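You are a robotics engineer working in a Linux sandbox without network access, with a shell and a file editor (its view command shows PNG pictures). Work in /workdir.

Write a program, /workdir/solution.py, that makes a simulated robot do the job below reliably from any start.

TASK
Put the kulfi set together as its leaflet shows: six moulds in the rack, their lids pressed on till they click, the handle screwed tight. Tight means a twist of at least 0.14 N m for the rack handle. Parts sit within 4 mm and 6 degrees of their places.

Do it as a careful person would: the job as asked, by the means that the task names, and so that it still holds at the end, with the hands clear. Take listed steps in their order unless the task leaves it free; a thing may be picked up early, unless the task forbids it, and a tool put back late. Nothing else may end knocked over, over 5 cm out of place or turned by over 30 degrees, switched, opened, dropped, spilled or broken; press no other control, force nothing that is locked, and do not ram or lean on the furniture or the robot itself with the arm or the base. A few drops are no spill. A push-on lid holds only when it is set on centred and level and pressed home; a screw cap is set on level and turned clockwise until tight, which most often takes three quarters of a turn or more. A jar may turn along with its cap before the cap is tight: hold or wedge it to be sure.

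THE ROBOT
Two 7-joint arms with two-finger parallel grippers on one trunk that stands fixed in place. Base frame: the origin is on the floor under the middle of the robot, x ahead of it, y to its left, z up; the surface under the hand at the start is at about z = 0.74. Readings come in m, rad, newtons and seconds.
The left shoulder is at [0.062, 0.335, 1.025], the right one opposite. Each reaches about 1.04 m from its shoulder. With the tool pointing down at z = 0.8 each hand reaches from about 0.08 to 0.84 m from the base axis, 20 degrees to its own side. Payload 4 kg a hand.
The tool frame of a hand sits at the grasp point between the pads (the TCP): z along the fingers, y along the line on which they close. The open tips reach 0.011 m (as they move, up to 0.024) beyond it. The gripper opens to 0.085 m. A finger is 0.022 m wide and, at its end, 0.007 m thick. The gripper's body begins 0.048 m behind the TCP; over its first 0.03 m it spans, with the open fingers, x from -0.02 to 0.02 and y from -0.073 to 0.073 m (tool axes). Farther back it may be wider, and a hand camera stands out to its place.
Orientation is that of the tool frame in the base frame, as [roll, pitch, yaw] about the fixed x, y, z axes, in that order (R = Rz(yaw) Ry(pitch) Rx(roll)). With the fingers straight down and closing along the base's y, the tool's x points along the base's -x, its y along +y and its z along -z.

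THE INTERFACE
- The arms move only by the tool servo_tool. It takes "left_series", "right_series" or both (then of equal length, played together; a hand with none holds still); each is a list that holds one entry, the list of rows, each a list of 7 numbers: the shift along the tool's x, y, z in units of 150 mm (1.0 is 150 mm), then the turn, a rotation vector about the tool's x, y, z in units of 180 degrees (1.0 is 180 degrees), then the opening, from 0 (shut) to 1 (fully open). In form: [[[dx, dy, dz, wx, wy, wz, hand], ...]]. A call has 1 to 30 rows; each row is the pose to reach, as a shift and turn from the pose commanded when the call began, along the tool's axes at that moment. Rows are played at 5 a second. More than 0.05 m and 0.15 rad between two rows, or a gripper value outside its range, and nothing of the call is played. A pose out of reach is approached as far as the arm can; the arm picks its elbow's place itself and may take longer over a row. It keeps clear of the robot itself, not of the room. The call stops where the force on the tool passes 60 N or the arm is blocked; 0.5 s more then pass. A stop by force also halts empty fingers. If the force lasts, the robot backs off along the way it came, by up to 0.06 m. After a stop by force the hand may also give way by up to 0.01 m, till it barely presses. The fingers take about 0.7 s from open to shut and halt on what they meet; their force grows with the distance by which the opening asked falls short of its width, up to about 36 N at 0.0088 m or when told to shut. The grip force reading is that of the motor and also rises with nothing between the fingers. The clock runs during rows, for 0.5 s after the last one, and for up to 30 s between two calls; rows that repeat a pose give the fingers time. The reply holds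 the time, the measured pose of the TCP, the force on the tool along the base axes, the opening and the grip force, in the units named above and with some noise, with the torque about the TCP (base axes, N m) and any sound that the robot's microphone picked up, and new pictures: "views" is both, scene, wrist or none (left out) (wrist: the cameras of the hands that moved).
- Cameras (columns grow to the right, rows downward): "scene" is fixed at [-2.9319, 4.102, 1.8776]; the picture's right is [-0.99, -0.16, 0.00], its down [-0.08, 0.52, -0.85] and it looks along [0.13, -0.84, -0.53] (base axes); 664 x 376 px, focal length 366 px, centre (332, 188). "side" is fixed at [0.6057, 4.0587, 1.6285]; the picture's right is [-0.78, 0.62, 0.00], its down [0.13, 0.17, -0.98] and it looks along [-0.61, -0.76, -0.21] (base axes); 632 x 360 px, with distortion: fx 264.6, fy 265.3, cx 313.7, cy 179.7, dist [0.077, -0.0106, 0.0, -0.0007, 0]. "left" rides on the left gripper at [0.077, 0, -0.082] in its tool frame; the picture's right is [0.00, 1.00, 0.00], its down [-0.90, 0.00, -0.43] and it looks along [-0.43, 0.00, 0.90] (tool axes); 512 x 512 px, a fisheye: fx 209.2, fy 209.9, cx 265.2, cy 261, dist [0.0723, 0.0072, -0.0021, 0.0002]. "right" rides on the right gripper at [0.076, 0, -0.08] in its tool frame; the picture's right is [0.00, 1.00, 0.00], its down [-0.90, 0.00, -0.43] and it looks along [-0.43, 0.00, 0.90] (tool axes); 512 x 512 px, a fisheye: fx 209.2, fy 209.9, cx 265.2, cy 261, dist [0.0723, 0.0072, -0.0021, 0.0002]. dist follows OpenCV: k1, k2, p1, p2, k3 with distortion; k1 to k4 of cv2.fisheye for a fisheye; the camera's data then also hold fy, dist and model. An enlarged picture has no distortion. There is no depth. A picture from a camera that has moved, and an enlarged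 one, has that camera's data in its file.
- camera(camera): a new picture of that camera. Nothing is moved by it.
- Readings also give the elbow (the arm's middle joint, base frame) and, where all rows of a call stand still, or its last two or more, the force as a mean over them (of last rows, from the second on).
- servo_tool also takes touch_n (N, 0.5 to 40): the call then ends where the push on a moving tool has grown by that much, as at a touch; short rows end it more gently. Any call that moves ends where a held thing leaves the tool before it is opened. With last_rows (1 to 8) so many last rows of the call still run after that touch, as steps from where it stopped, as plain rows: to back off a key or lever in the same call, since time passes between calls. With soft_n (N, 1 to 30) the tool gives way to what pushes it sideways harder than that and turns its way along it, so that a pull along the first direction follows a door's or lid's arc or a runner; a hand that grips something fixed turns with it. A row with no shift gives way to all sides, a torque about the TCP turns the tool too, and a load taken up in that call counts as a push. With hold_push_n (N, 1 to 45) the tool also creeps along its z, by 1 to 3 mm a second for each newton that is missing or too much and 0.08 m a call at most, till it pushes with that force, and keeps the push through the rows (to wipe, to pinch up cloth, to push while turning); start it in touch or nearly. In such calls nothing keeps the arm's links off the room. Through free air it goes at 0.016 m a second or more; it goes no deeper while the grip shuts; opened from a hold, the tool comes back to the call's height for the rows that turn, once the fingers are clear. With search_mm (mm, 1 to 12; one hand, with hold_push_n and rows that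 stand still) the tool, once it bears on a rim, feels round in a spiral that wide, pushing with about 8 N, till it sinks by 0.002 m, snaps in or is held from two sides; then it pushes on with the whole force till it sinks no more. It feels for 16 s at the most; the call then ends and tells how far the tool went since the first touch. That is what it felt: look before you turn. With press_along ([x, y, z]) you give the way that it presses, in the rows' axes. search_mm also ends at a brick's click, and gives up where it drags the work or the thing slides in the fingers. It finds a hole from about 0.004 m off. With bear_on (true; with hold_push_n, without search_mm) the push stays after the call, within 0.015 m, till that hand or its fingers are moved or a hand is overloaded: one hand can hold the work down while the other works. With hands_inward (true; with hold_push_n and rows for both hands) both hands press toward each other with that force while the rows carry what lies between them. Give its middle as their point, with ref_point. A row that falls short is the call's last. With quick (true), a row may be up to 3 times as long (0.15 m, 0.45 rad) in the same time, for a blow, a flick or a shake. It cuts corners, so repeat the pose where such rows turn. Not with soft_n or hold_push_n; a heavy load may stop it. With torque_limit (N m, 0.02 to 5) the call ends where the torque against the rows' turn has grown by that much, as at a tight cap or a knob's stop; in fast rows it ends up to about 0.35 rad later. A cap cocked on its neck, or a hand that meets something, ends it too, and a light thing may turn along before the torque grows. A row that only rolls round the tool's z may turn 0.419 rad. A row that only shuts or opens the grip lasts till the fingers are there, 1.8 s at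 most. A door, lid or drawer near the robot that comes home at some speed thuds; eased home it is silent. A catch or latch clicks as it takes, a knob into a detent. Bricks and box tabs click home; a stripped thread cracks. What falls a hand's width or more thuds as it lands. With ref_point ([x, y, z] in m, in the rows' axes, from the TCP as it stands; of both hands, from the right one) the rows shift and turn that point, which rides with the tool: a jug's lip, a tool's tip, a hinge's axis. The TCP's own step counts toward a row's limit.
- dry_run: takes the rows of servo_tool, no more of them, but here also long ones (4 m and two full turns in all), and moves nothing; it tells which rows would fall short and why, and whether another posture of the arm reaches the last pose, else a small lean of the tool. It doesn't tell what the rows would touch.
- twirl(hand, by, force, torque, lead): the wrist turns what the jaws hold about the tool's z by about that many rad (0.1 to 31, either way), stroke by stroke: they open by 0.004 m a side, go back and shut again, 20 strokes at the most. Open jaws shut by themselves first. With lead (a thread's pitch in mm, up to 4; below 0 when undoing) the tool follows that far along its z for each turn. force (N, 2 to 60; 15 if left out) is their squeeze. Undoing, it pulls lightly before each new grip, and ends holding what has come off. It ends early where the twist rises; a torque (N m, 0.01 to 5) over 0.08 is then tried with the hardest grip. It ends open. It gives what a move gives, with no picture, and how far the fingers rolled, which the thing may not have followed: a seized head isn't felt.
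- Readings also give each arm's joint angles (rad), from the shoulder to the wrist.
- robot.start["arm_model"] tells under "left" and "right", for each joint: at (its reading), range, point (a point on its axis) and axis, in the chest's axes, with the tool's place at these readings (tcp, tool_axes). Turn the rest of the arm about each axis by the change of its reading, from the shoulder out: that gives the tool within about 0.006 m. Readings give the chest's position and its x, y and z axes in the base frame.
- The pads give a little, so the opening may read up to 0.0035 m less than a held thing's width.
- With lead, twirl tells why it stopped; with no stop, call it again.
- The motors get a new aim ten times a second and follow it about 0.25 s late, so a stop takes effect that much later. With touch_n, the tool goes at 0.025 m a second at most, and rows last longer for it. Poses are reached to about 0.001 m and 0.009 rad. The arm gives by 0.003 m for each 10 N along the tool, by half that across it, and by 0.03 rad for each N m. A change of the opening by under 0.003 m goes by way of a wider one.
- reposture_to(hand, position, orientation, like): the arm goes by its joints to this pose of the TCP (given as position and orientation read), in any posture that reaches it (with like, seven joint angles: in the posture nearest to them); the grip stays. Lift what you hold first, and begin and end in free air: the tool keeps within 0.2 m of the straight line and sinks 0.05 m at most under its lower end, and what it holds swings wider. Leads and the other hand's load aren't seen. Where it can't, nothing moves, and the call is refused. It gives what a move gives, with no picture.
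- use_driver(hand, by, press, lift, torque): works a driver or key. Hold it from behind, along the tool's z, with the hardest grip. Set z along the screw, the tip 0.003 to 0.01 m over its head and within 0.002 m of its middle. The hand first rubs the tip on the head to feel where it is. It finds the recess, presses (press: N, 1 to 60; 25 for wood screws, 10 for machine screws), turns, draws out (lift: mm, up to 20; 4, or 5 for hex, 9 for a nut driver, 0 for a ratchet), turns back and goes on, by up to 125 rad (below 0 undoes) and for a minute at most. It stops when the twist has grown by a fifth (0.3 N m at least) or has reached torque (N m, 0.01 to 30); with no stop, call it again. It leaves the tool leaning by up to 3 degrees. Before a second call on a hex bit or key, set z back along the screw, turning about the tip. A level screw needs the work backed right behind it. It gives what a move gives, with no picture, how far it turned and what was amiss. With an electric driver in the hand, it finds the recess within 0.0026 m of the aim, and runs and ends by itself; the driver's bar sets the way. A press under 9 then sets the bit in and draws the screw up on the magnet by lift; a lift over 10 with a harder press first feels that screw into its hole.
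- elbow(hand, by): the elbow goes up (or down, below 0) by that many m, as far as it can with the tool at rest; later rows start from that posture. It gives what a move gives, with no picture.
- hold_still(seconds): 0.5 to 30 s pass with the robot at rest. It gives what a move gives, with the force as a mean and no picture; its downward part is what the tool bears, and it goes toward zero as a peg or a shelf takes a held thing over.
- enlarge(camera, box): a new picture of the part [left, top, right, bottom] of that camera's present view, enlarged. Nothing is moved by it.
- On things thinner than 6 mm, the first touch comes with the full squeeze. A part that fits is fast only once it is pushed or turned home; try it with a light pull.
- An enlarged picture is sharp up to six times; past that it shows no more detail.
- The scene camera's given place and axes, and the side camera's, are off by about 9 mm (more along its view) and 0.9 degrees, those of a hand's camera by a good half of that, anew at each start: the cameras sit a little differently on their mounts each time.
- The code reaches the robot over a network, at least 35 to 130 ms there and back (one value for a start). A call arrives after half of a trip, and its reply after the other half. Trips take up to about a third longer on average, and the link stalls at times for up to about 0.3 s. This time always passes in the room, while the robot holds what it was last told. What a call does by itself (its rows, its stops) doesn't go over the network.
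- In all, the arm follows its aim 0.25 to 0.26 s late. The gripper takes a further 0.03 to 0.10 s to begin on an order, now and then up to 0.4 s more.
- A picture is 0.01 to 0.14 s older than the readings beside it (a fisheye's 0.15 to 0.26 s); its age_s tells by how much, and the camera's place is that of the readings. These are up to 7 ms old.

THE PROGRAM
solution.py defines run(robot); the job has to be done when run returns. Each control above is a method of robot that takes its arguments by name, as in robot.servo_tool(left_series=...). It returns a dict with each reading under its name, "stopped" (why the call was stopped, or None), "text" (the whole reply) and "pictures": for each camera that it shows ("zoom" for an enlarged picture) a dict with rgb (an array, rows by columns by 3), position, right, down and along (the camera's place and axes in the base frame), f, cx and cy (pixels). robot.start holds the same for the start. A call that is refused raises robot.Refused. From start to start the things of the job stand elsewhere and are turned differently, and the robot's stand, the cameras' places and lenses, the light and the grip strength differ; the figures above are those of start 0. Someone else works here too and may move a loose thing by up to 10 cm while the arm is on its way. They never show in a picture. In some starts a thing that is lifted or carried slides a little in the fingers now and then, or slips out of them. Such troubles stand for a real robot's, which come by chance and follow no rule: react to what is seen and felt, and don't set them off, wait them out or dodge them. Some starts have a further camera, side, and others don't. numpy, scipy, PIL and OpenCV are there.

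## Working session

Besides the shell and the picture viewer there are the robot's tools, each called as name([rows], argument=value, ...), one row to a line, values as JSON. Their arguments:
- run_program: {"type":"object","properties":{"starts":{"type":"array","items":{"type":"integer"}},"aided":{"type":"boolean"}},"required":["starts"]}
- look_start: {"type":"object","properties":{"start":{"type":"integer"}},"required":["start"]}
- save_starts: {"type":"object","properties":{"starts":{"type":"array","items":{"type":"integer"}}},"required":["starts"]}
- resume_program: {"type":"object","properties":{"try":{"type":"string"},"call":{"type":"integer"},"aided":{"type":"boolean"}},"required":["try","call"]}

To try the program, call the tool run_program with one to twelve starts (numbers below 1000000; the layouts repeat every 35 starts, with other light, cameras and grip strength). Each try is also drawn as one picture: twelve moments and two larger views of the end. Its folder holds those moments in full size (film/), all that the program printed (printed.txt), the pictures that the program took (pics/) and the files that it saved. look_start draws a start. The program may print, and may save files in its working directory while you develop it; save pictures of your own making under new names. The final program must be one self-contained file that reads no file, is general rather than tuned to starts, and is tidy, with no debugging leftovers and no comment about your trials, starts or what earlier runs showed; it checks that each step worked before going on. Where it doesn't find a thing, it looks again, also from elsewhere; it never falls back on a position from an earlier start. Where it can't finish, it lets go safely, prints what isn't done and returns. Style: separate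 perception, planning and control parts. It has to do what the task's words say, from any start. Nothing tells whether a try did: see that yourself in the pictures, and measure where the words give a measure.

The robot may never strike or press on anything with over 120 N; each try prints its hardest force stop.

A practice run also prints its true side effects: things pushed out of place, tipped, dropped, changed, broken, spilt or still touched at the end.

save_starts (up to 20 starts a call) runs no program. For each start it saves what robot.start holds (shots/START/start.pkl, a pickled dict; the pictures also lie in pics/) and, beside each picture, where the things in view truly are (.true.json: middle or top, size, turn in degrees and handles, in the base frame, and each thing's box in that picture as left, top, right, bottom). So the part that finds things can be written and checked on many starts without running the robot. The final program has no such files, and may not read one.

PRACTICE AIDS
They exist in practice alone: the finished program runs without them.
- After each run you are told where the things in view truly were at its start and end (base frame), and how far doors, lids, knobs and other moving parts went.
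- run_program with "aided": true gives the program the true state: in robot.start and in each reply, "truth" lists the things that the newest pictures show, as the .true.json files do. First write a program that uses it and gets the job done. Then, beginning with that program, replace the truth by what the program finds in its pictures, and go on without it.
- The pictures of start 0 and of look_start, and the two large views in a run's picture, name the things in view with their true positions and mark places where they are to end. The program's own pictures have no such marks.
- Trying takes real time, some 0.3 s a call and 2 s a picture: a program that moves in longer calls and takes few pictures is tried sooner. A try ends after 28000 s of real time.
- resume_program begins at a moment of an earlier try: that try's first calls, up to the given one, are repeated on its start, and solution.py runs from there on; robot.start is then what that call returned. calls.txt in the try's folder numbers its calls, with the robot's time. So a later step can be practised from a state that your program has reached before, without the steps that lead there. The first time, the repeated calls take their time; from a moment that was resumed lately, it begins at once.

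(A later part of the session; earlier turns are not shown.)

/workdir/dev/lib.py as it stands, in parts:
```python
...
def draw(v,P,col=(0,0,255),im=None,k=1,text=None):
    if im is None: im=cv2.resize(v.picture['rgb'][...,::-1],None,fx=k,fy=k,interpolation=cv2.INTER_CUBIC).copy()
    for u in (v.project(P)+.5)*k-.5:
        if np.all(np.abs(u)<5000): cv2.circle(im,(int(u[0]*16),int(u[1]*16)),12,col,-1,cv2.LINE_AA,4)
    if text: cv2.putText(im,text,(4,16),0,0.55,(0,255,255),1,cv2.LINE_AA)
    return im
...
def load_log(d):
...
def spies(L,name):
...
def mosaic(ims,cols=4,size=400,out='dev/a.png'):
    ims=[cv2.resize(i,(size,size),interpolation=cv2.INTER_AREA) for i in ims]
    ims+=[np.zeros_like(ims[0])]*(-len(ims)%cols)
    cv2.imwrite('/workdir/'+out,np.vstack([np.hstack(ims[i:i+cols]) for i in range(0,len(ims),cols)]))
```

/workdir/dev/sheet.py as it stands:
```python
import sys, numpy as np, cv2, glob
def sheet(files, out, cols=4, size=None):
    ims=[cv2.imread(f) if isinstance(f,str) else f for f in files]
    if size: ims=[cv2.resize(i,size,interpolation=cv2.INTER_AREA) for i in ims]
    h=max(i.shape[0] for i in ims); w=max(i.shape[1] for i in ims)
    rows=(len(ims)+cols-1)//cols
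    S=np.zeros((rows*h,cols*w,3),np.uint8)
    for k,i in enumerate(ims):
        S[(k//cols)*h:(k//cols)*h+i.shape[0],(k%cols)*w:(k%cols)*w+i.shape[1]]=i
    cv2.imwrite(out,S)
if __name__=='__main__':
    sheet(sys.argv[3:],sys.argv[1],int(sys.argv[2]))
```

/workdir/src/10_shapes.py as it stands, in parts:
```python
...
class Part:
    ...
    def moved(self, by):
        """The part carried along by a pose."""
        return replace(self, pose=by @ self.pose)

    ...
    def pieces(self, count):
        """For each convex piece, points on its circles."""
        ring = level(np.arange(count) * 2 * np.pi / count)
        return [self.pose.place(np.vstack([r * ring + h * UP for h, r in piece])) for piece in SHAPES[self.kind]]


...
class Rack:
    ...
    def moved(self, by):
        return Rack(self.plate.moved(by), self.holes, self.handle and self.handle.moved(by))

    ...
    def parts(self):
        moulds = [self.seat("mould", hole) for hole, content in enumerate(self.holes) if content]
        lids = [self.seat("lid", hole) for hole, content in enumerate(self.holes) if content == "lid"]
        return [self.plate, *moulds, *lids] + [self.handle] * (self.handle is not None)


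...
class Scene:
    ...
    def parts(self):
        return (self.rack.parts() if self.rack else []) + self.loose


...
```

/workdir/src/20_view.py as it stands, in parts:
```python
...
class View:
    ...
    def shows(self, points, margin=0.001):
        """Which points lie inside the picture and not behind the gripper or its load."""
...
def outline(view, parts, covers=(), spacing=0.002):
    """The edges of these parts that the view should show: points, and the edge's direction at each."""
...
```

run_program(starts=[1,4,7,10])

```text
start 1: the program ran to its end; ended at 616 s after 231 calls; force stops 0; side effects: none; picture: runs/014_start1/film.png
truly, at the start (base frame, m): kulfi rack middle [0.574, -0.186, 0.773], turned -80.0 degrees; kulfi mould middle [0.519, -0.016, 0.752], turned 162.0 degrees; kulfi mould middle [0.51, -0.384, 0.752], turned -42.0 degrees; kulfi mould middle [0.726, -0.134, 0.752], turned 134.0 degrees; kulfi mould middle [0.604, -0.368, 0.752], turned -24.0 degrees; kulfi mould middle [0.607, -0.021, 0.752], turned 118.0 degrees; kulfi mould middle [0.732, -0.382, 0.752], turned -9.0 degrees; green mould lid middle [0.394, 0.056, 0.747], turned -120.0 degrees; yellow mould lid middle [0.643, -0.477, 0.747], turned 154.0 degrees; pink mould lid middle [0.533, 0.099, 0.747], turned -96.0 degrees; green mould lid middle [0.36, -0.459, 0.747], turned -118.0 degrees; yellow mould lid middle [0.696, 0.091, 0.747], turned 13.0 degrees; pink mould lid middle [0.751, -0.256, 0.747], turned -89.0 degrees; rack handle middle [0.657, 0.184, 0.783], turned 71.0 degrees; kulfi leaflet middle [0.917, -0.21, 0.873], turned -89.0 degrees; pan support middle [0.595, 0.33, 0.766], turned -90.0 degrees
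truly, at the end (base frame, m): kulfi rack middle [0.574, -0.186, 0.773], turned -80.0 degrees; kulfi mould middle [0.618, -0.149, 0.787], turned -34.0 degrees; kulfi mould middle [0.51, -0.384, 0.752], turned -42.0 degrees; kulfi mould middle [0.726, -0.134, 0.752], turned 134.0 degrees; kulfi mould middle [0.401, -0.102, 0.752], turned 115.0 degrees; kulfi mould middle [0.63, -0.206, 0.787], turned -35.0 degrees; kulfi mould middle [0.732, -0.382, 0.752], turned -9.0 degrees; green mould lid middle [0.394, 0.056, 0.747], turned -120.0 degrees; yellow mould lid middle [0.643, -0.477, 0.747], turned 154.0 degrees; pink mould lid middle [0.533, 0.099, 0.747], turned -96.0 degrees; green mould lid middle [0.36, -0.459, 0.747], turned -118.0 degrees; yellow mould lid middle [0.696, 0.091, 0.747], turned 13.0 degrees; pink mould lid middle [0.751, -0.256, 0.747], turned -89.0 degrees; rack handle middle [0.657, 0.184, 0.783], turned 71.0 degrees; pan support middle [0.595, 0.33, 0.766], turned -90.0 degrees
] 0.4
   hole 0 {'mould': np.float64(0.17), 'lid': np.float64(0.11)} ''
   hole 1 {'mould': np.float64(0.19), 'lid': np.float64(0.12)} ''
   hole 2 {'mould': np.float64(0.2), 'lid': np.float64(0.11)} ''
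   hole 3 {'mould': np.float64(0.19), 'lid': np.float64(0.13)} ''
   hole 4 {'mould': np.float64(0.78), 'lid': np.float64(0.26)} 'mould'
   hole 5 {'mould': np.float64(0.8), 'lid': np.float64(0.24)} 'mould'
   handle 0.08 False
   survey -0.5439999999999998 [ 0.5744 -0.1854  0.74  ] [('green lid', [0.36, -0.458, 0.747]), ('green lid', [0.395, 0.056, 0.747]), ('yellow lid', [0.697, 0.092, 0.747]), ('mould', [0.726, -0.134, 0.752]), ('handle', [0.658, 0.184, 0.783]), ('pink lid', [0.532, 0.099, 0.747]), ('yellow lid', [0.643, -0.477, 0.747]), ('pink lid', [0.753, -0.258, 0.747]), ('mould', [0.732, -0.381, 0.752]), ('mould', [0.5, -0.39, 0.752])] 110
   load [0.83 0.77 0.71] [ 1.  -0.2 -1.4] [-0.1  0.1 -0.7]
   rack 0.0 [0. 0. 0.] 0.0
Looking again, since the rack is no longer where it was.
   rack quality 0.48 0.82
   rack 0.72 [-2.4  0.1  0. ] 0.2
   hole 0 {'mould': np.float64(0.18), 'lid': np.float64(0.11)} ''
   hole 1 {'mould': np.float64(0.21), 'lid': np.float64(0.12)} ''
   hole 2 {'mould': np.float64(0.18), 'lid': np.float64(0.12)} ''
   hole 3 {'mould': np.float64(0.17), 'lid': np.float64(0.14)} ''
   hole 4 {'mould': np.float64(0.8), 'lid': np.float64(0.25)} 'mould'
   hole 5 {'mould': np.float64(0.78), 'lid': np.float64(0.25)} 'mould'
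   handle 0.07 False
   survey -0.5419999999999998 [ 0.5746 -0.1855  0.74  ] [('yellow lid', [0.697, 0.092, 0.747]), ('yellow lid', [0.643, -0.478, 0.747]), ('green lid', [0.358, -0.461, 0.747]), ('green lid', [0.394, 0.056, 0.747]), ('mould', [0.727, -0.132, 0.752]), ('pink lid', [0.533, 0.098, 0.747]), ('handle', [0.658, 0.184, 0.783]), ('mould', [0.511, -0.384, 0.752]), ('mould', [0.733, -0.381, 0.752]), ('pink lid', [0.753, -0.257, 0.747])] 158
   put down at [ 0.353 -0.158  0.772] 6.71
left picks mould at [ 0.38  -0.18   0.752] slant 80 tilt 10.0 cost 2.82
   part 0.77 [-0.3 -0.6  0. ]
   load [0.87] [ 0.4 -1.2 -0.8] [-0.1  0.6 -0.7]
   rack 0.0 [0. 0. 0.] 0.0
Looking again, since the rack is no longer where it was.
   put down at [ 0.367 -0.1    0.772] 7.68
Not done: put a mould in; put a mould in; put a mould in; put a mould in; put a green lid on; put a green lid on; put a yellow lid on; put a yellow lid on; put a pink lid on; put a pink lid on; put the handle on; screw the handle tight.
real 734 s, cpu 188 s

start 4: the program ran to its end; ended at 1538 s after 692 calls; force stops 0; side effects: none; picture: runs/014_start4/film.png
truly, at the start (base frame, m): kulfi rack middle [0.625, -0.129, 0.773], turned -173.0 degrees; kulfi mould middle [0.446, 0.039, 0.752], turned -162.0 degrees; kulfi mould middle [0.446, -0.26, 0.752], turned -66.0 degrees; kulfi mould middle [0.595, 0.058, 0.752], turned 169.0 degrees; kulfi mould middle [0.564, -0.298, 0.752], turned -37.0 degrees; kulfi mould middle [0.768, 0.005, 0.752], turned 145.0 degrees; kulfi mould middle [0.69, -0.307, 0.752], turned -5.0 degrees; green mould lid middle [0.474, -0.135, 0.747], turned 70.0 degrees; yellow mould lid middle [0.824, -0.397, 0.747], turned -88.0 degrees; pink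 mould lid middle [0.648, 0.177, 0.747], turned 12.0 degrees; green mould lid middle [0.759, -0.205, 0.747], turned -89.0 degrees; yellow mould lid middle [0.663, 0.03, 0.747], turned -89.0 degrees; pink mould lid middle [0.408, -0.382, 0.747], turned -38.0 degrees; rack handle middle [0.809, -0.139, 0.783], turned 26.0 degrees; crown cover middle [0.715, 0.255, 0.747], turned -90.0 degrees; pan support middle [0.595, 0.38, 0.766], turned -90.0 degrees
truly, at the end (base frame, m): kulfi rack middle [0.625, -0.127, 0.773], turned -172.0 degrees; kulfi mould middle [0.591, -0.08, 0.787], turned 8.0 degrees; kulfi mould middle [0.602, -0.181, 0.787], turned 52.0 degrees; kulfi mould middle [0.683, -0.118, 0.787], turned -7.0 degrees; kulfi mould middle [0.647, -0.072, 0.787], turned -68.0 degrees; kulfi mould middle [0.568, -0.135, 0.787], turned 6.0 degrees; kulfi mould middle [0.661, -0.174, 0.787], turned 52.0 degrees; green mould lid middle [0.647, -0.072, 0.829], turned 33.0 degrees; yellow mould lid middle [0.591, -0.08, 0.829], turned -50.0 degrees; pink mould lid middle [0.568, -0.135, 0.829], turned -70.0 degrees; green mould lid middle [0.602, -0.181, 0.829], turned -95.0 degrees; yellow mould lid middle [0.661, -0.174, 0.829], turned -111.0 degrees; pink mould lid middle [0.683, -0.118, 0.829], turned 61.0 degrees; rack handle middle [0.625, -0.127, 0.845], turned 48.0 degrees; pan support middle [0.595, 0.38, 0.766], turned -90.0 degrees
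  press True [ 1.9 -0.5  0.2] [-1.   0.1  5.9]
   seat lid 3 0.89 [-1.4 -0.9  0.2]
right picks yellow lid at [0.663 0.029 0.747] slant 0 tilt 0.0 cost 0.81
   part 0.84 [0.5 1.  0. ]
   load [0.87] [ 0.8 -0.4  1.5] [0.8 0.1 0. ]
   rack 0.61 [ 0.4  0.5 -0. ] 0.6
   seat mould 4 0.85 [-1.1 -2.3 -0. ]
   load [0.88] [-0.1  0.2 -0.1] [0.3 0.2 0. ]
   press True [-0.6  0.1  0.3] [0.2 0.1 4.4]
   seat lid 4 0.87 [-1.2 -2.7  0. ]
right picks yellow lid at [ 0.824 -0.397  0.747] slant 10 tilt 0.0 cost 1.64
   part 0.85 [-0.2 -0.3  0. ]
   load [0.93] [-0.4 -0.1 -1.6] [0.9 0.1 0.2]
   rack 0.56 [-0.3  0.2 -0. ] 0.7
   seat mould 1 0.86 [1.1 1.1 0.1]
   load [0.91] [0.1 0.2 0. ] [-0.  -0.1 -0. ]
   press True [-0.1 -1.1  0.3] [-1.3 -0.3  5.2]
   seat lid 1 0.91 [1.1 0.9 0.2]
right picks pink lid at [ 0.408 -0.383  0.747] slant 0 tilt 0.0 cost 0.77
   part 0.81 [0.4 0.3 0. ]
   load [0.9] [-0.8  0.1  0.2] [1.  0.3 0. ]
   rack 0.62 [-0.   0.2  0. ] 0.1
   seat mould 5 0.75 [ 0.9  0.6 -0.1]
   load [0.91] [ 0.2 -0.2 -0.2] [-0.2 -0.1 -0. ]
   press True [-0.1  0.2  0.7] [-1.1 -1.7  8. ]
   seat lid 5 0.87 [0.9 0.1 0.7]
left picks pink lid at [0.648 0.175 0.747] slant 0 tilt 0.0 cost 1.7
   part 0.77 [0.1 1.9 0. ]
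   load [0.89] [ 0.9 -0.4  2.1] [ 0.6 -0.3  0. ]
   rack 0.43 [-0.3 -1.6  0. ] 0.5
   seat mould 2 0.63 [-0.8  0.2  0.1]
   load [0.84 0.79 0.72] [-0.1 -0.3  0.3] [ 0.2 -0.1  0. ]
   press True [0.8 0.9 0.6] [-1.4  1.1  5.4]
   seat lid 2 0.46 [-0.   1.7  0.2]
right picks handle at [ 0.809 -0.139  0.783] slant 20 tilt 0.0 cost 0.82
   part 0.9 [ 0.1 -0.1  0. ]
   load [0.89] [ 1.1 -0.5 -0.7] [-0.3  1.1 -0.1]
   rack 0.45 [0.  2.4 0. ] 0.7
   load [0.79 0.73 0.73] [-1.5 -0.1  2.2] [-0.8 -0.  -0.3]
   over stud [-1.4  1.2  7.5]
   stud [-0.   0.2 -0.4] [-0.5 -1.4 -3.3]
   rack 0.2 [-1.6  3.7 -0. ] 0.3
Looking again, since the rack is no longer where it was.
   rack quality 0.3 0.26
Looking again, since the rack isn't to be seen.
   rack quality 0.33 0.28
Looking again, since the rack isn't to be seen.
   rack quality 0.3 0.27
Looking again, since the rack isn't to be seen.
   rack quality 0.32 0.25
Looking again, since the rack isn't to be seen.
   rack quality 0.21 0.26
Looking again, since the rack isn't to be seen.
   rack quality 0.28 0.3
Looking again, since the rack isn't to be seen.
   rack quality 0.22 0.38
   rack 0.12 [ 2.7  1.4 -0. ] 0.8
Looking again, since the rack is no longer where it was.
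Not done: screw the handle tight.
real 1718 s, cpu 413 s

start 7: the program ran to its end; ended at 1326 s after 511 calls; force stops 0; side effects: none; picture: runs/014_start7/film.png
truly, at the start (base frame, m): kulfi rack middle [0.65, -0.143, 0.773], turned -89.0 degrees; kulfi mould middle [0.518, 0.047, 0.752], turned -174.0 degrees; kulfi mould middle [0.516, -0.238, 0.752], turned -26.0 degrees; kulfi mould middle [0.611, 0.087, 0.752], turned 142.0 degrees; kulfi mould middle [0.582, -0.316, 0.752], turned -18.0 degrees; kulfi mould middle [0.779, 0.041, 0.752], turned 132.0 degrees; kulfi mould middle [0.787, -0.212, 0.752], turned -37.0 degrees; green mould lid middle [0.527, 0.139, 0.747], turned 113.0 degrees; yellow mould lid middle [0.771, -0.319, 0.747], turned -23.0 degrees; pink mould lid middle [0.755, 0.169, 0.747], turned -164.0 degrees; green mould lid middle [0.354, -0.14, 0.747], turned -133.0 degrees; yellow mould lid middle [0.479, -0.104, 0.747], turned -68.0 degrees; pink mould lid middle [0.767, -0.402, 0.747], turned 126.0 degrees; rack handle middle [0.436, -0.18, 0.783], turned -59.0 degrees; crown cover middle [0.715, 0.255, 0.747], turned -90.0 degrees; pan support middle [0.595, 0.38, 0.766], turned -90.0 degrees
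truly, at the end (base frame, m): kulfi rack middle [0.649, -0.142, 0.773], turned -87.0 degrees; kulfi mould middle [0.698, -0.113, 0.794], turned -74.0 degrees; kulfi mould middle [0.651, -0.201, 0.787], turned 47.0 degrees; kulfi mould middle [0.701, -0.168, 0.787], turned -43.0 degrees; kulfi mould middle [0.6, -0.172, 0.787], turned -28.0 degrees; kulfi mould middle [0.598, -0.114, 0.787], turned 16.0 degrees; kulfi mould middle [0.647, -0.084, 0.787], turned 17.0 degrees; green mould lid middle [0.527, 0.139, 0.747], turned 113.0 degrees; yellow mould lid middle [0.771, -0.319, 0.747], turned -23.0 degrees; pink mould lid middle [0.755, 0.169, 0.747], turned -164.0 degrees; green mould lid middle [0.354, -0.14, 0.747], turned -133.0 degrees; yellow mould lid middle [0.479, -0.104, 0.747], turned -68.0 degrees; pink mould lid middle [0.767, -0.402, 0.747], turned 126.0 degrees; rack handle middle [0.436, -0.18, 0.783], turned -59.0 degrees; pan support middle [0.595, 0.38, 0.766], turned -90.0 degrees
.7
   load [0.85] [ 2.2 -0.2 -1.2] [-0.1 -0.2 -0.3]
   in False [0.3 1.5 3.9] [ 0.7 -0.6 -0.5]
   seat mould 1 0.69 [ 1.   0.6 -0.2]
Looking again, since no mould is to be seen.
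   rack quality 0.32 0.68
   rack 0.68 [0.4 1.3 0. ] 0.3
   hole 0 {'mould': np.float64(0.87), 'lid': np.float64(0.21)} 'mould'
   hole 1 {'mould': np.float64(0.88), 'lid': np.float64(0.32)} 'mould'
   hole 2 {'mould': np.float64(0.78), 'lid': np.float64(0.38)} 'mould'
   hole 3 {'mould': np.float64(0.75), 'lid': np.float64(0.3)} 'mould'
   hole 4 {'mould': np.float64(0.8), 'lid': np.float64(0.27)} 'mould'
   hole 5 {'mould': np.float64(0.18), 'lid': np.float64(0.16)} ''
   handle 0.07 False
   survey -0.49199999999999977 [ 0.649  -0.1416  0.74  ] [('green lid', [0.529, 0.138, 0.747]), ('handle', [0.437, -0.179, 0.783]), ('yellow lid', [0.48, -0.105, 0.747]), ('green lid', [0.353, -0.14, 0.747]), ('pink lid', [0.756, 0.167, 0.747]), ('pink lid', [0.767, -0.402, 0.747]), ('yellow lid', [0.772, -0.32, 0.747])] 110
Looking again, since no mould is to be seen.
   rack quality 0.31 0.66
   rack 0.5 [-0.4  0.9  0. ] 0.8
   hole 0 {'mould': np.float64(0.76), 'lid': np.float64(0.12)} 'mould'
   hole 1 {'mould': np.float64(0.85), 'lid': np.float64(0.3)} 'mould'
   hole 2 {'mould': np.float64(0.85), 'lid': np.float64(0.35)} 'mould'
   hole 3 {'mould': np.float64(0.83), 'lid': np.float64(0.22)} 'mould'
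   hole 4 {'mould': np.float64(0.39), 'lid': np.float64(0.29)} 'mould'
   hole 5 {'mould': np.float64(0.11), 'lid': np.float64(0.2)} ''
   handle 0.07 False
   survey -0.4939999999999998 [ 0.648  -0.1415  0.74  ] [('pink lid', [0.755, 0.168, 0.747]), ('green lid', [0.527, 0.138, 0.747]), ('green lid', [0.353, -0.14, 0.747]), ('handle', [0.435, -0.18, 0.783]), ('yellow lid', [0.478, -0.104, 0.747]), ('yellow lid', [0.769, -0.319, 0.747]), ('pink lid', [0.766, -0.402, 0.747])] 278
Looking again, since no mould is to be seen.
   rack quality 0.21 0.35
Looking again, since the rack isn't to be seen.
   rack quality 0.26 0.36
Looking again, since the rack isn't to be seen.
   rack quality 0.37 0.35
Looking again, since the rack isn't to be seen.
   rack quality 0.11 0.44
Looking again, since the rack isn't to be seen.
   rack quality 0.13 0.45
Looking again, since the rack isn't to be seen.
Not done: put a mould in; put a green lid on; put a green lid on; put a yellow lid on; put a yellow lid on; put a pink lid on; put a pink lid on; put the handle on; screw the handle tight.
real 1528 s, cpu 452 s

start 10: the program ran to its end; ended at 1157 s after 558 calls; force stops 0; side effects: none; picture: runs/014_start10/film.png
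truly, at the start (base frame, m): kulfi rack middle [0.719, -0.122, 0.773], turned -79.0 degrees; kulfi mould middle [0.638, 0.072, 0.752], turned 157.0 degrees; kulfi mould middle [0.519, -0.252, 0.752], turned -38.0 degrees; kulfi mould middle [0.701, 0.043, 0.752], turned 161.0 degrees; kulfi mould middle [0.649, -0.296, 0.752], turned -29.0 degrees; kulfi mould middle [0.799, 0.079, 0.752], turned 144.0 degrees; kulfi mould middle [0.741, -0.296, 0.752], turned 9.0 degrees; green mould lid middle [0.542, 0.041, 0.747], turned -60.0 degrees; yellow mould lid middle [0.893, -0.411, 0.747], turned -68.0 degrees; pink mould lid middle [0.641, 0.185, 0.747], turned 129.0 degrees; green mould lid middle [0.507, -0.049, 0.747], turned -132.0 degrees; yellow mould lid middle [0.534, 0.145, 0.747], turned 34.0 degrees; pink mould lid middle [0.564, -0.427, 0.747], turned 14.0 degrees; rack handle middle [0.858, -0.164, 0.783], turned -19.0 degrees; pan support middle [0.695, 0.38, 0.766], turned -90.0 degrees; crown cover middle [0.815, 0.255, 0.747], turned -90.0 degrees
truly, at the end (base frame, m): kulfi rack middle [0.648, -0.085, 0.773], turned -81.0 degrees; kulfi mould middle [0.693, -0.05, 0.787], turned -22.0 degrees; kulfi mould middle [0.701, -0.105, 0.787], turned 69.0 degrees; kulfi mould middle [0.639, -0.026, 0.787], turned -48.0 degrees; kulfi mould middle [0.659, -0.141, 0.787], turned 10.0 degrees; kulfi mould middle [0.594, -0.065, 0.787], turned 12.0 degrees; kulfi mould middle [0.603, -0.12, 0.787], turned -19.0 degrees; green mould lid middle [0.659, -0.141, 0.829], turned -125.0 degrees; yellow mould lid middle [0.594, -0.065, 0.829], turned -37.0 degrees; pink mould lid middle [0.693, -0.05, 0.829], turned 125.0 degrees; green mould lid middle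 [0.638, -0.022, 0.83], turned -120.0 degrees; yellow mould lid middle [0.701, -0.105, 0.829], turned 59.0 degrees; pink mould lid middle [0.603, -0.12, 0.829], turned 69.0 degrees; rack handle middle [0.648, -0.085, 0.837], turned -1.0 degrees
   hold [ 0.1  1.2 -0.3] [-1.   1.8 11.6] [ 0.2462 -0.8747 -0.4176] None
   stroke (0, array([-0.9659,  0.2588,  0.    ]), np.float64(3.0000000000000004))
   rack 0.5 [0.2 1.6 0. ] 1.0
   grip [-0.5 -1.  -0.3] [ 2.3 -0.6  0.1] [-0.03 -0.04  0.  ] 0.0317
   turn 0.08 3.0 left 37.21 False None twist -0.021 [ 0.2 -1.2  0.1] [-0.5, 0.9, 12.8]
   grip [-0.  -1.   0.3] [-3.4 -0.2  0.3] [0.03 0.06 0.02] 0.032
   turn 0.08 3.0 left 34.21 False None twist 0.013 [ 1.4 -2.5  0.2] [-0.7, 1.6, 12.4]
   grip [ 0.3 -0.  -0. ] [-2.3 -0.2  0.9] [0.03 0.08 0.01] 0.0316
   turn 0.08 3.01 left 31.2 False None twist 0.033 [ 0.  -2.7  3.6] [-0.8, 0.9, 11.2]
   grip [ 0.6  0.3 -1.6] [-2.1 -0.1  0.2] [ 0.01  0.13 -0.01] 0.0317
   turn 0.08 3.0 left 28.2 False None twist -0.012 [ 0.9  1.  -0.3] [0.1, 1.5, 12.0]
   grip [ 0.2  0.5 -0.2] [ 2.8  0.1 -0.6] [ 0.   -0.11 -0.01] 0.0315
   turn 0.08 3.01 left 25.19 False None twist 0.011 [ 0.2 -4.   2.2] [-0.1, 1.2, 12.0]
   grip [0.7 2.6 1. ] [ 2.4 -0.4  1. ] [ 0.   -0.04 -0.02] 0.0316
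   turn 0.08 3.0 left 22.19 False None twist 0.006 [ 0.4 -1.2  3.3] [-1.0, 1.0, 11.4]
   grip [-0.6 -1.1 -0.9] [-1.7  0.5  0. ] [0.04 0.05 0.02] 0.032
   turn 0.08 3.0 left 19.19 False None twist 0.021 [-0.5 -4.3 -0.7] [-0.1, 1.1, 12.3]
   grip [1.2 2.4 0.4] [ 2.6 -0.7  0.4] [-0.01 -0.1   0.02] 0.0314
   turn 0.08 3.0 left 16.19 False None twist -0.015 [ 0.8 -4.2  0.2] [-0.2, 1.5, 11.5]
   grip [0.5 3.9 0.4] [1.  0.3 2.2] [-0.04 -0.05 -0.01] 0.0314
   turn 0.08 3.0 left 13.19 False None twist -0.016 [-0.5 -3.4  0.1] [-0.1, 1.0, 11.8]
   grip [-0.7 -0.8 -1.3] [-1.5  0.3  0.1] [0.03 0.06 0.01] 0.0317
   turn 0.08 3.0 left 10.19 False None twist 0.004 [-2.4 -3.3 -0.5] [-0.3, 0.5, 12.1]
   grip [ 1.5 -0.7  1.2] [ 3.7 -0.1 -0.2] [-0.06 -0.06  0.04] 0.0313
   turn 0.08 3.0 left 7.18 False None twist 0.002 [ 1.7 -4.2  1.2] [-1.5, 0.4, 11.1]
   grip [ 0.1  3.1 -0.1] [ 2.4 -0.1  1.9] [-0.02 -0.08 -0.03] 0.0316
   turn 0.08 3.0 left 4.18 False None twist 0.026 [-2.  -5.2  3.8] [-0.8, 1.9, 11.6]
   grip [ 1.   5.  -1.6] [-2.8 -1.2  0.2] [ 0.01  0.05 -0.01] 0.0317
   turn 0.08 2.18 left 2.0 False None twist -0.013 [ 0.1 -3.6 -1. ] [-0.5, 0.8, 12.5]
   turn 0.23 2.78 left 1.41 False None twist 0.104 [-1.9 -5.   0.6] [0.3, 1.9, 11.3]
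   turn 0.12 2.83 left 1.36 True None twist -0.004 [ 1.3 -1.9  0.2] [-0.3, 1.6, 11.8]
   turn 0.22 2.99 left 1.2 False None twist 0.195 [ 0.  -3.7 -1.2] [-0.4, 1.6, 12.4]
Done; the handle was tightened with 0.19 N m.
real 1304 s, cpu 164 s
```

```bash
cd /workdir && grep -v "hole \|survey\|handle 0" runs/014_start1/printed.txt | head -40 | cut -c1-170; echo; grep -v "hole \|survey\|handle 0" runs/014_start7/printed.txt | head -36 | cut -c1-170
```

```text
   rack quality 0.63 0.82
   mount right [  0.1721   4.4829  -3.7683   7.6331 -10.2656   1.684 ] [ 0.5746 -0.1854  0.74  ] 0.8678589335293119
   mount left [ 0.1988 -2.7377 -7.1802  3.7859  3.6136  3.3704] [ 0.5745 -0.1853  0.74  ] 0.8393384457978229
   rack quality 0.78 0.9
left picks mould at [ 0.607 -0.02   0.752] slant 64 tilt -0.0 cost 0.72
   part 0.74 [-1.  -0.2  0. ]
   load [0.84 0.79 0.72] [-1.5 -1.   1.7] [-0.2 -0.  -0.4]
   rack 0.87 [-0.9  0.6  0. ] 0.2
   load [0.75 0.68 0.62] [-0.1  0.5 -0.1] [ 0.  -0.1  0. ]
   in False [ 0.8 -0.4  1.8] [-0.3  0.4  1. ]
   seat mould 4 0.63 [ 1.4  0.  -0.1]
left picks mould at [ 0.52  -0.016  0.752] slant 64 tilt -0.0 cost 0.67
   part 0.69 [-0.7  0.   0. ]
   load [0.81 0.76 0.68] [-0.9 -0.5  1. ] [-0.2 -0.4 -0.3]
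   rack 0.85 [-0.5  0.7  0. ] 0.4
   load [0.77 0.72 0.67] [-2.  -0.   1.4] [0.  0.1 0.1]
   in False [-0.6 -1.1  1.8] [-0.4  0.5 -0.1]
   seat mould 5 0.63 [-0.7 -2.  -0.2]
right picks mould at [ 0.605 -0.367  0.752] slant 80 tilt 0.0 cost 1.83
   part 0.69 [-0.5 -0.6  0. ]
   load [0.84 0.76 0.7 ] [-1.7  0.1  0.4] [0.1 0.4 0.5]
   rack 0.0 [-0. -0.  0.] 0.0
Looking again, since the rack is no longer where it was.
Looking again, since the right arm was stopped on its way: stopped (right hand): the arm was blocked (upper arm on something outside); the commanded pose is now the measu
Looking again, since the right arm was stopped on its way: stopped (right hand): the arm was blocked (upper arm on something outside); the commanded pose is now the measu
Looking again, since the right arm was stopped on its way: stopped (right hand): the arm was blocked (upper arm on something outside); the commanded pose is now the measu
Looking again, since the right arm was stopped on its way: stopped (right hand): the arm was blocked (upper arm on something outside); the commanded pose is now the measu
   rack quality 0.51 0.74
   rack 0.72 [0.5 0.4 0. ] 0.5
   load [0.76 0.71 0.57] [ 0.1 -1.2  1.6] [-0.2  1.8 -1. ]
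Looking again, since reposture_to was refused: it found no way there; nothing moved.
   rack quality 0.39 0.71
   rack 0.73 [-0.6  0.7  0. ] 0.4
   load [0.83 0.77 0.71] [ 1.  -0.2 -1.4] [-0.1  0.1 -0.7]
   rack 0.0 [0. 0. 0.] 0.0
Looking again, since the rack is no longer where it was.
   rack quality 0.48 0.82
   rack 0.72 [-2.4  0.1  0. ] 0.2
   put down at [ 0.353 -0.158  0.772] 6.71
left picks mould at [ 0.38  -0.18   0.752] slant 80 tilt 10.0 cost 2.82

   rack quality 0.21 0.8
   mount right [-2.6476  1.037  -4.6313 -8.1267  2.8221  6.947 ] [ 0.65   -0.1435  0.74  ] 0.8573165355887284
   mount left [-4.6568  2.1686  0.5676  2.4716 -2.7206 12.2221] [ 0.6501 -0.1433  0.74  ] 0.8345357010631038
   rack quality 0.48 0.84
left picks mould at [0.611 0.087 0.752] slant 64 tilt -0.0 cost 0.73
   part 0.72 [-0.2  0.1  0. ]
   load [0.82 0.77 0.71] [-1.2 -1.2  0.6] [-0.3  0.3 -0.6]
   rack 0.93 [ 1.3  1.8 -0. ] 0.1
   load [0.74 0.72 0.67] [-0.8  0.2  0.4] [0.2 0.1 0.4]
   in False [0.1 0.9 3.9] [0.  0.1 0.4]
   seat mould 4 0.64 [ 0.7  0.8 -0.3]
left picks mould at [0.518 0.047 0.752] slant 72 tilt 0.0 cost 0.95
   part 0.7 [-0.2  0.1  0. ]
   load [0.88] [-0.2 -0.4  0.6] [-0.1 -0.4 -0.3]
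   rack 0.0 [-0.  0.  0.] 0.0
Looking again, since the rack is no longer where it was.
   rack quality 0.4 0.7
   rack 0.86 [ 1.8  0.  -0. ] 0.1
   load [0.44 0.48 0.38] [-0.8  1.7  6.5] [-1.7 -1.2 -4.4]
   rack 0.88 [0.5 0.5 0. ] 0.8
   load [0.58 0.54 0.44] [ 1.  -0.3 -1.4] [-0.3 -0.6 -0.6]
   in False [-2.   1.3  4.9] [-0.7 -0.2  3.1]
   seat mould 5 0.17 [ 0.5 -0.3  0. ]
Looking again, since no mould is to be seen in its hole.
   rack quality 0.34 0.62
   rack 0.73 [-0.3  1.3  0. ] 0.1
right picks mould at [ 0.787 -0.212  0.752] slant 64 tilt -0.0 cost 1.27
      near yellow lid 0.52
   part 0.68 [0.7 0.1 0. ]
   load [0.88] [ 0.4 -1.7  0.9] [-0.1  0.7 -0.2]
   rack 0.73 [0.8 1.1 0. ] 0.5
   load [0.81 0.75 0.6 ] [0.8 0.1 0.6] [-0.  -0.1 -0.1]
Looking again, since the right hand met something on its way.
   rack quality 0.35 0.73
   rack 0.81 [-0.   1.2  0. ] 0.1
   load [0.72 0.64 0.61] [0.9 0.3 3.7] [-1.6 -0.5 -3.1]
```

```bash
cd /workdir && cat > /tmp/q.py <<'E'
import sys; sys.path.insert(0,'/workdir/dev')
from lib import *
ims=[]
for d in ('014_start1','014_start7'):
    L=load_log(d)
    for (views,rack,reach),(r2,s) in spies(L,'refit_rack'):
        if s<0.1:
            v=views[0]; P=np.vstack([p for q in rack.parts() for p in q.pieces(48)])
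            im=draw(v,P,text=f'{d} {v.index}'); 
            if v.load: im=draw(v,np.vstack(v.load.moved(v.tool).pieces(24)),(0,255,0),im)
            ims.append(im); print(d,v.index,v.tool.p,v.tool.axis,v.eye,len(outline(v,rack.parts())[0]),v.shows(P).mean(),L[v.index][1])
L=load_log('014_start4'); S=spies(L,'refit_rack')
for (views,rack,reach),(r2,s) in S:
    if s<0.47 and len(ims)<12:
        v=views[0]; ims.append(draw(v,outline(v,r2.parts())[0],text=f'4 {v.index} {s:.2f}'))
mosaic(ims,4,450)
L=load_log('014_start1')
for i,(n,a,r) in enumerate(L):
    if n=='reposture_to' and (isinstance(r,str) or r['stopped']):
        p=[x for x in L[:i] if isinstance(x[2],dict)][-1][2]
        print(i,a['hand'],'from',p[a['hand']+'_joint angles'],'to',np.round(a['like'],2),np.round(a['position'],3), r if isinstance(r,str) else (r['right_joint angles'],r['right_elbow'],r['right_position']))
E
python /tmp/q.py
```

```text
014_start1 164 [ 0.5742 -0.2502  0.9419] [ 0.7583  0.6312 -0.1631] [ 0.5177 -0.297   1.0299] 4 0.006944444444444444 {'camera': 'right', 'box': [134, 279, 306, 451]}
014_start1 341 [ 0.5127 -0.1751  0.9412] [ 0.5727  0.7966 -0.1935] [ 0.4691 -0.2311  1.0313] 11 0.003472222222222222 {'camera': 'right', 'box': [224, 287, 398, 461]}
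014_start1 450 [ 0.5524 -0.127   0.9401] [ 0.9677 -0.1738 -0.1824] [ 0.4832 -0.1138  1.0371] 5 0.003472222222222222 {'camera': 'left', 'box': [224, 283, 399, 458]}
014_start7 135 [ 0.6942 -0.1023  0.9425] [ 0.4906 -0.8135 -0.3124] [ 0.6696 -0.0537  1.0392] 7 0.18229166666666666 {'camera': 'left', 'box': [230, 284, 406, 459]}
167 right from [-0.49, 0.485, -0.286, 2.105, 0.298, -0.567, 0.674] to [-0.88  0.21 -0.64  2.05 -0.17  0.86  1.41] [ 0.4   -0.363  0.951] ([-0.855, 0.483, -0.637, 2.101, 0.272, -0.204, 0.794], [0.1789, -0.4797, 1.3978], [0.6234, -0.4498, 0.9646])
168 right from [-0.855, 0.483, -0.637, 2.101, 0.272, -0.204, 0.794] to [-0.27  0.38 -0.1   1.99  0.07  0.41  0.4 ] [ 0.538 -0.419  0.904] ([-0.899, 0.463, -0.658, 2.112, 0.337, -0.223, 0.796], [0.1702, -0.4791, 1.4021], [0.6205, -0.4564, 0.9791])
169 right from [-0.899, 0.463, -0.658, 2.112, 0.337, -0.223, 0.796] to [-0.53  0.2  -0.68  2.07  0.42  0.75 -0.24] [ 0.437 -0.35   0.95 ] ([-0.96, 0.454, -0.668, 2.126, 0.394, -0.236, 0.791], [0.1567, -0.4817, 1.4036], [0.6112, -0.478, 0.9822])
170 right from [-0.96, 0.454, -0.668, 2.126, 0.394, -0.236, 0.791] to [0.37 0.35 0.57 2.19 0.1  0.24 0.24] [ 0.494 -0.434  0.895] ([-0.972, 0.45, -0.651, 2.133, 0.394, -0.237, 0.791], [0.1541, -0.4818, 1.4048], [0.6041, -0.4933, 0.9782])
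253 right from [0.012, -0.15, 0.009, 1.901, 0.002, 1.297, -0.003] to [-0.08  0.14  0.12  2.48  0.77 -0.4  -0.44] [ 0.504 -0.336  0.964] it found no way there; nothing moved
```

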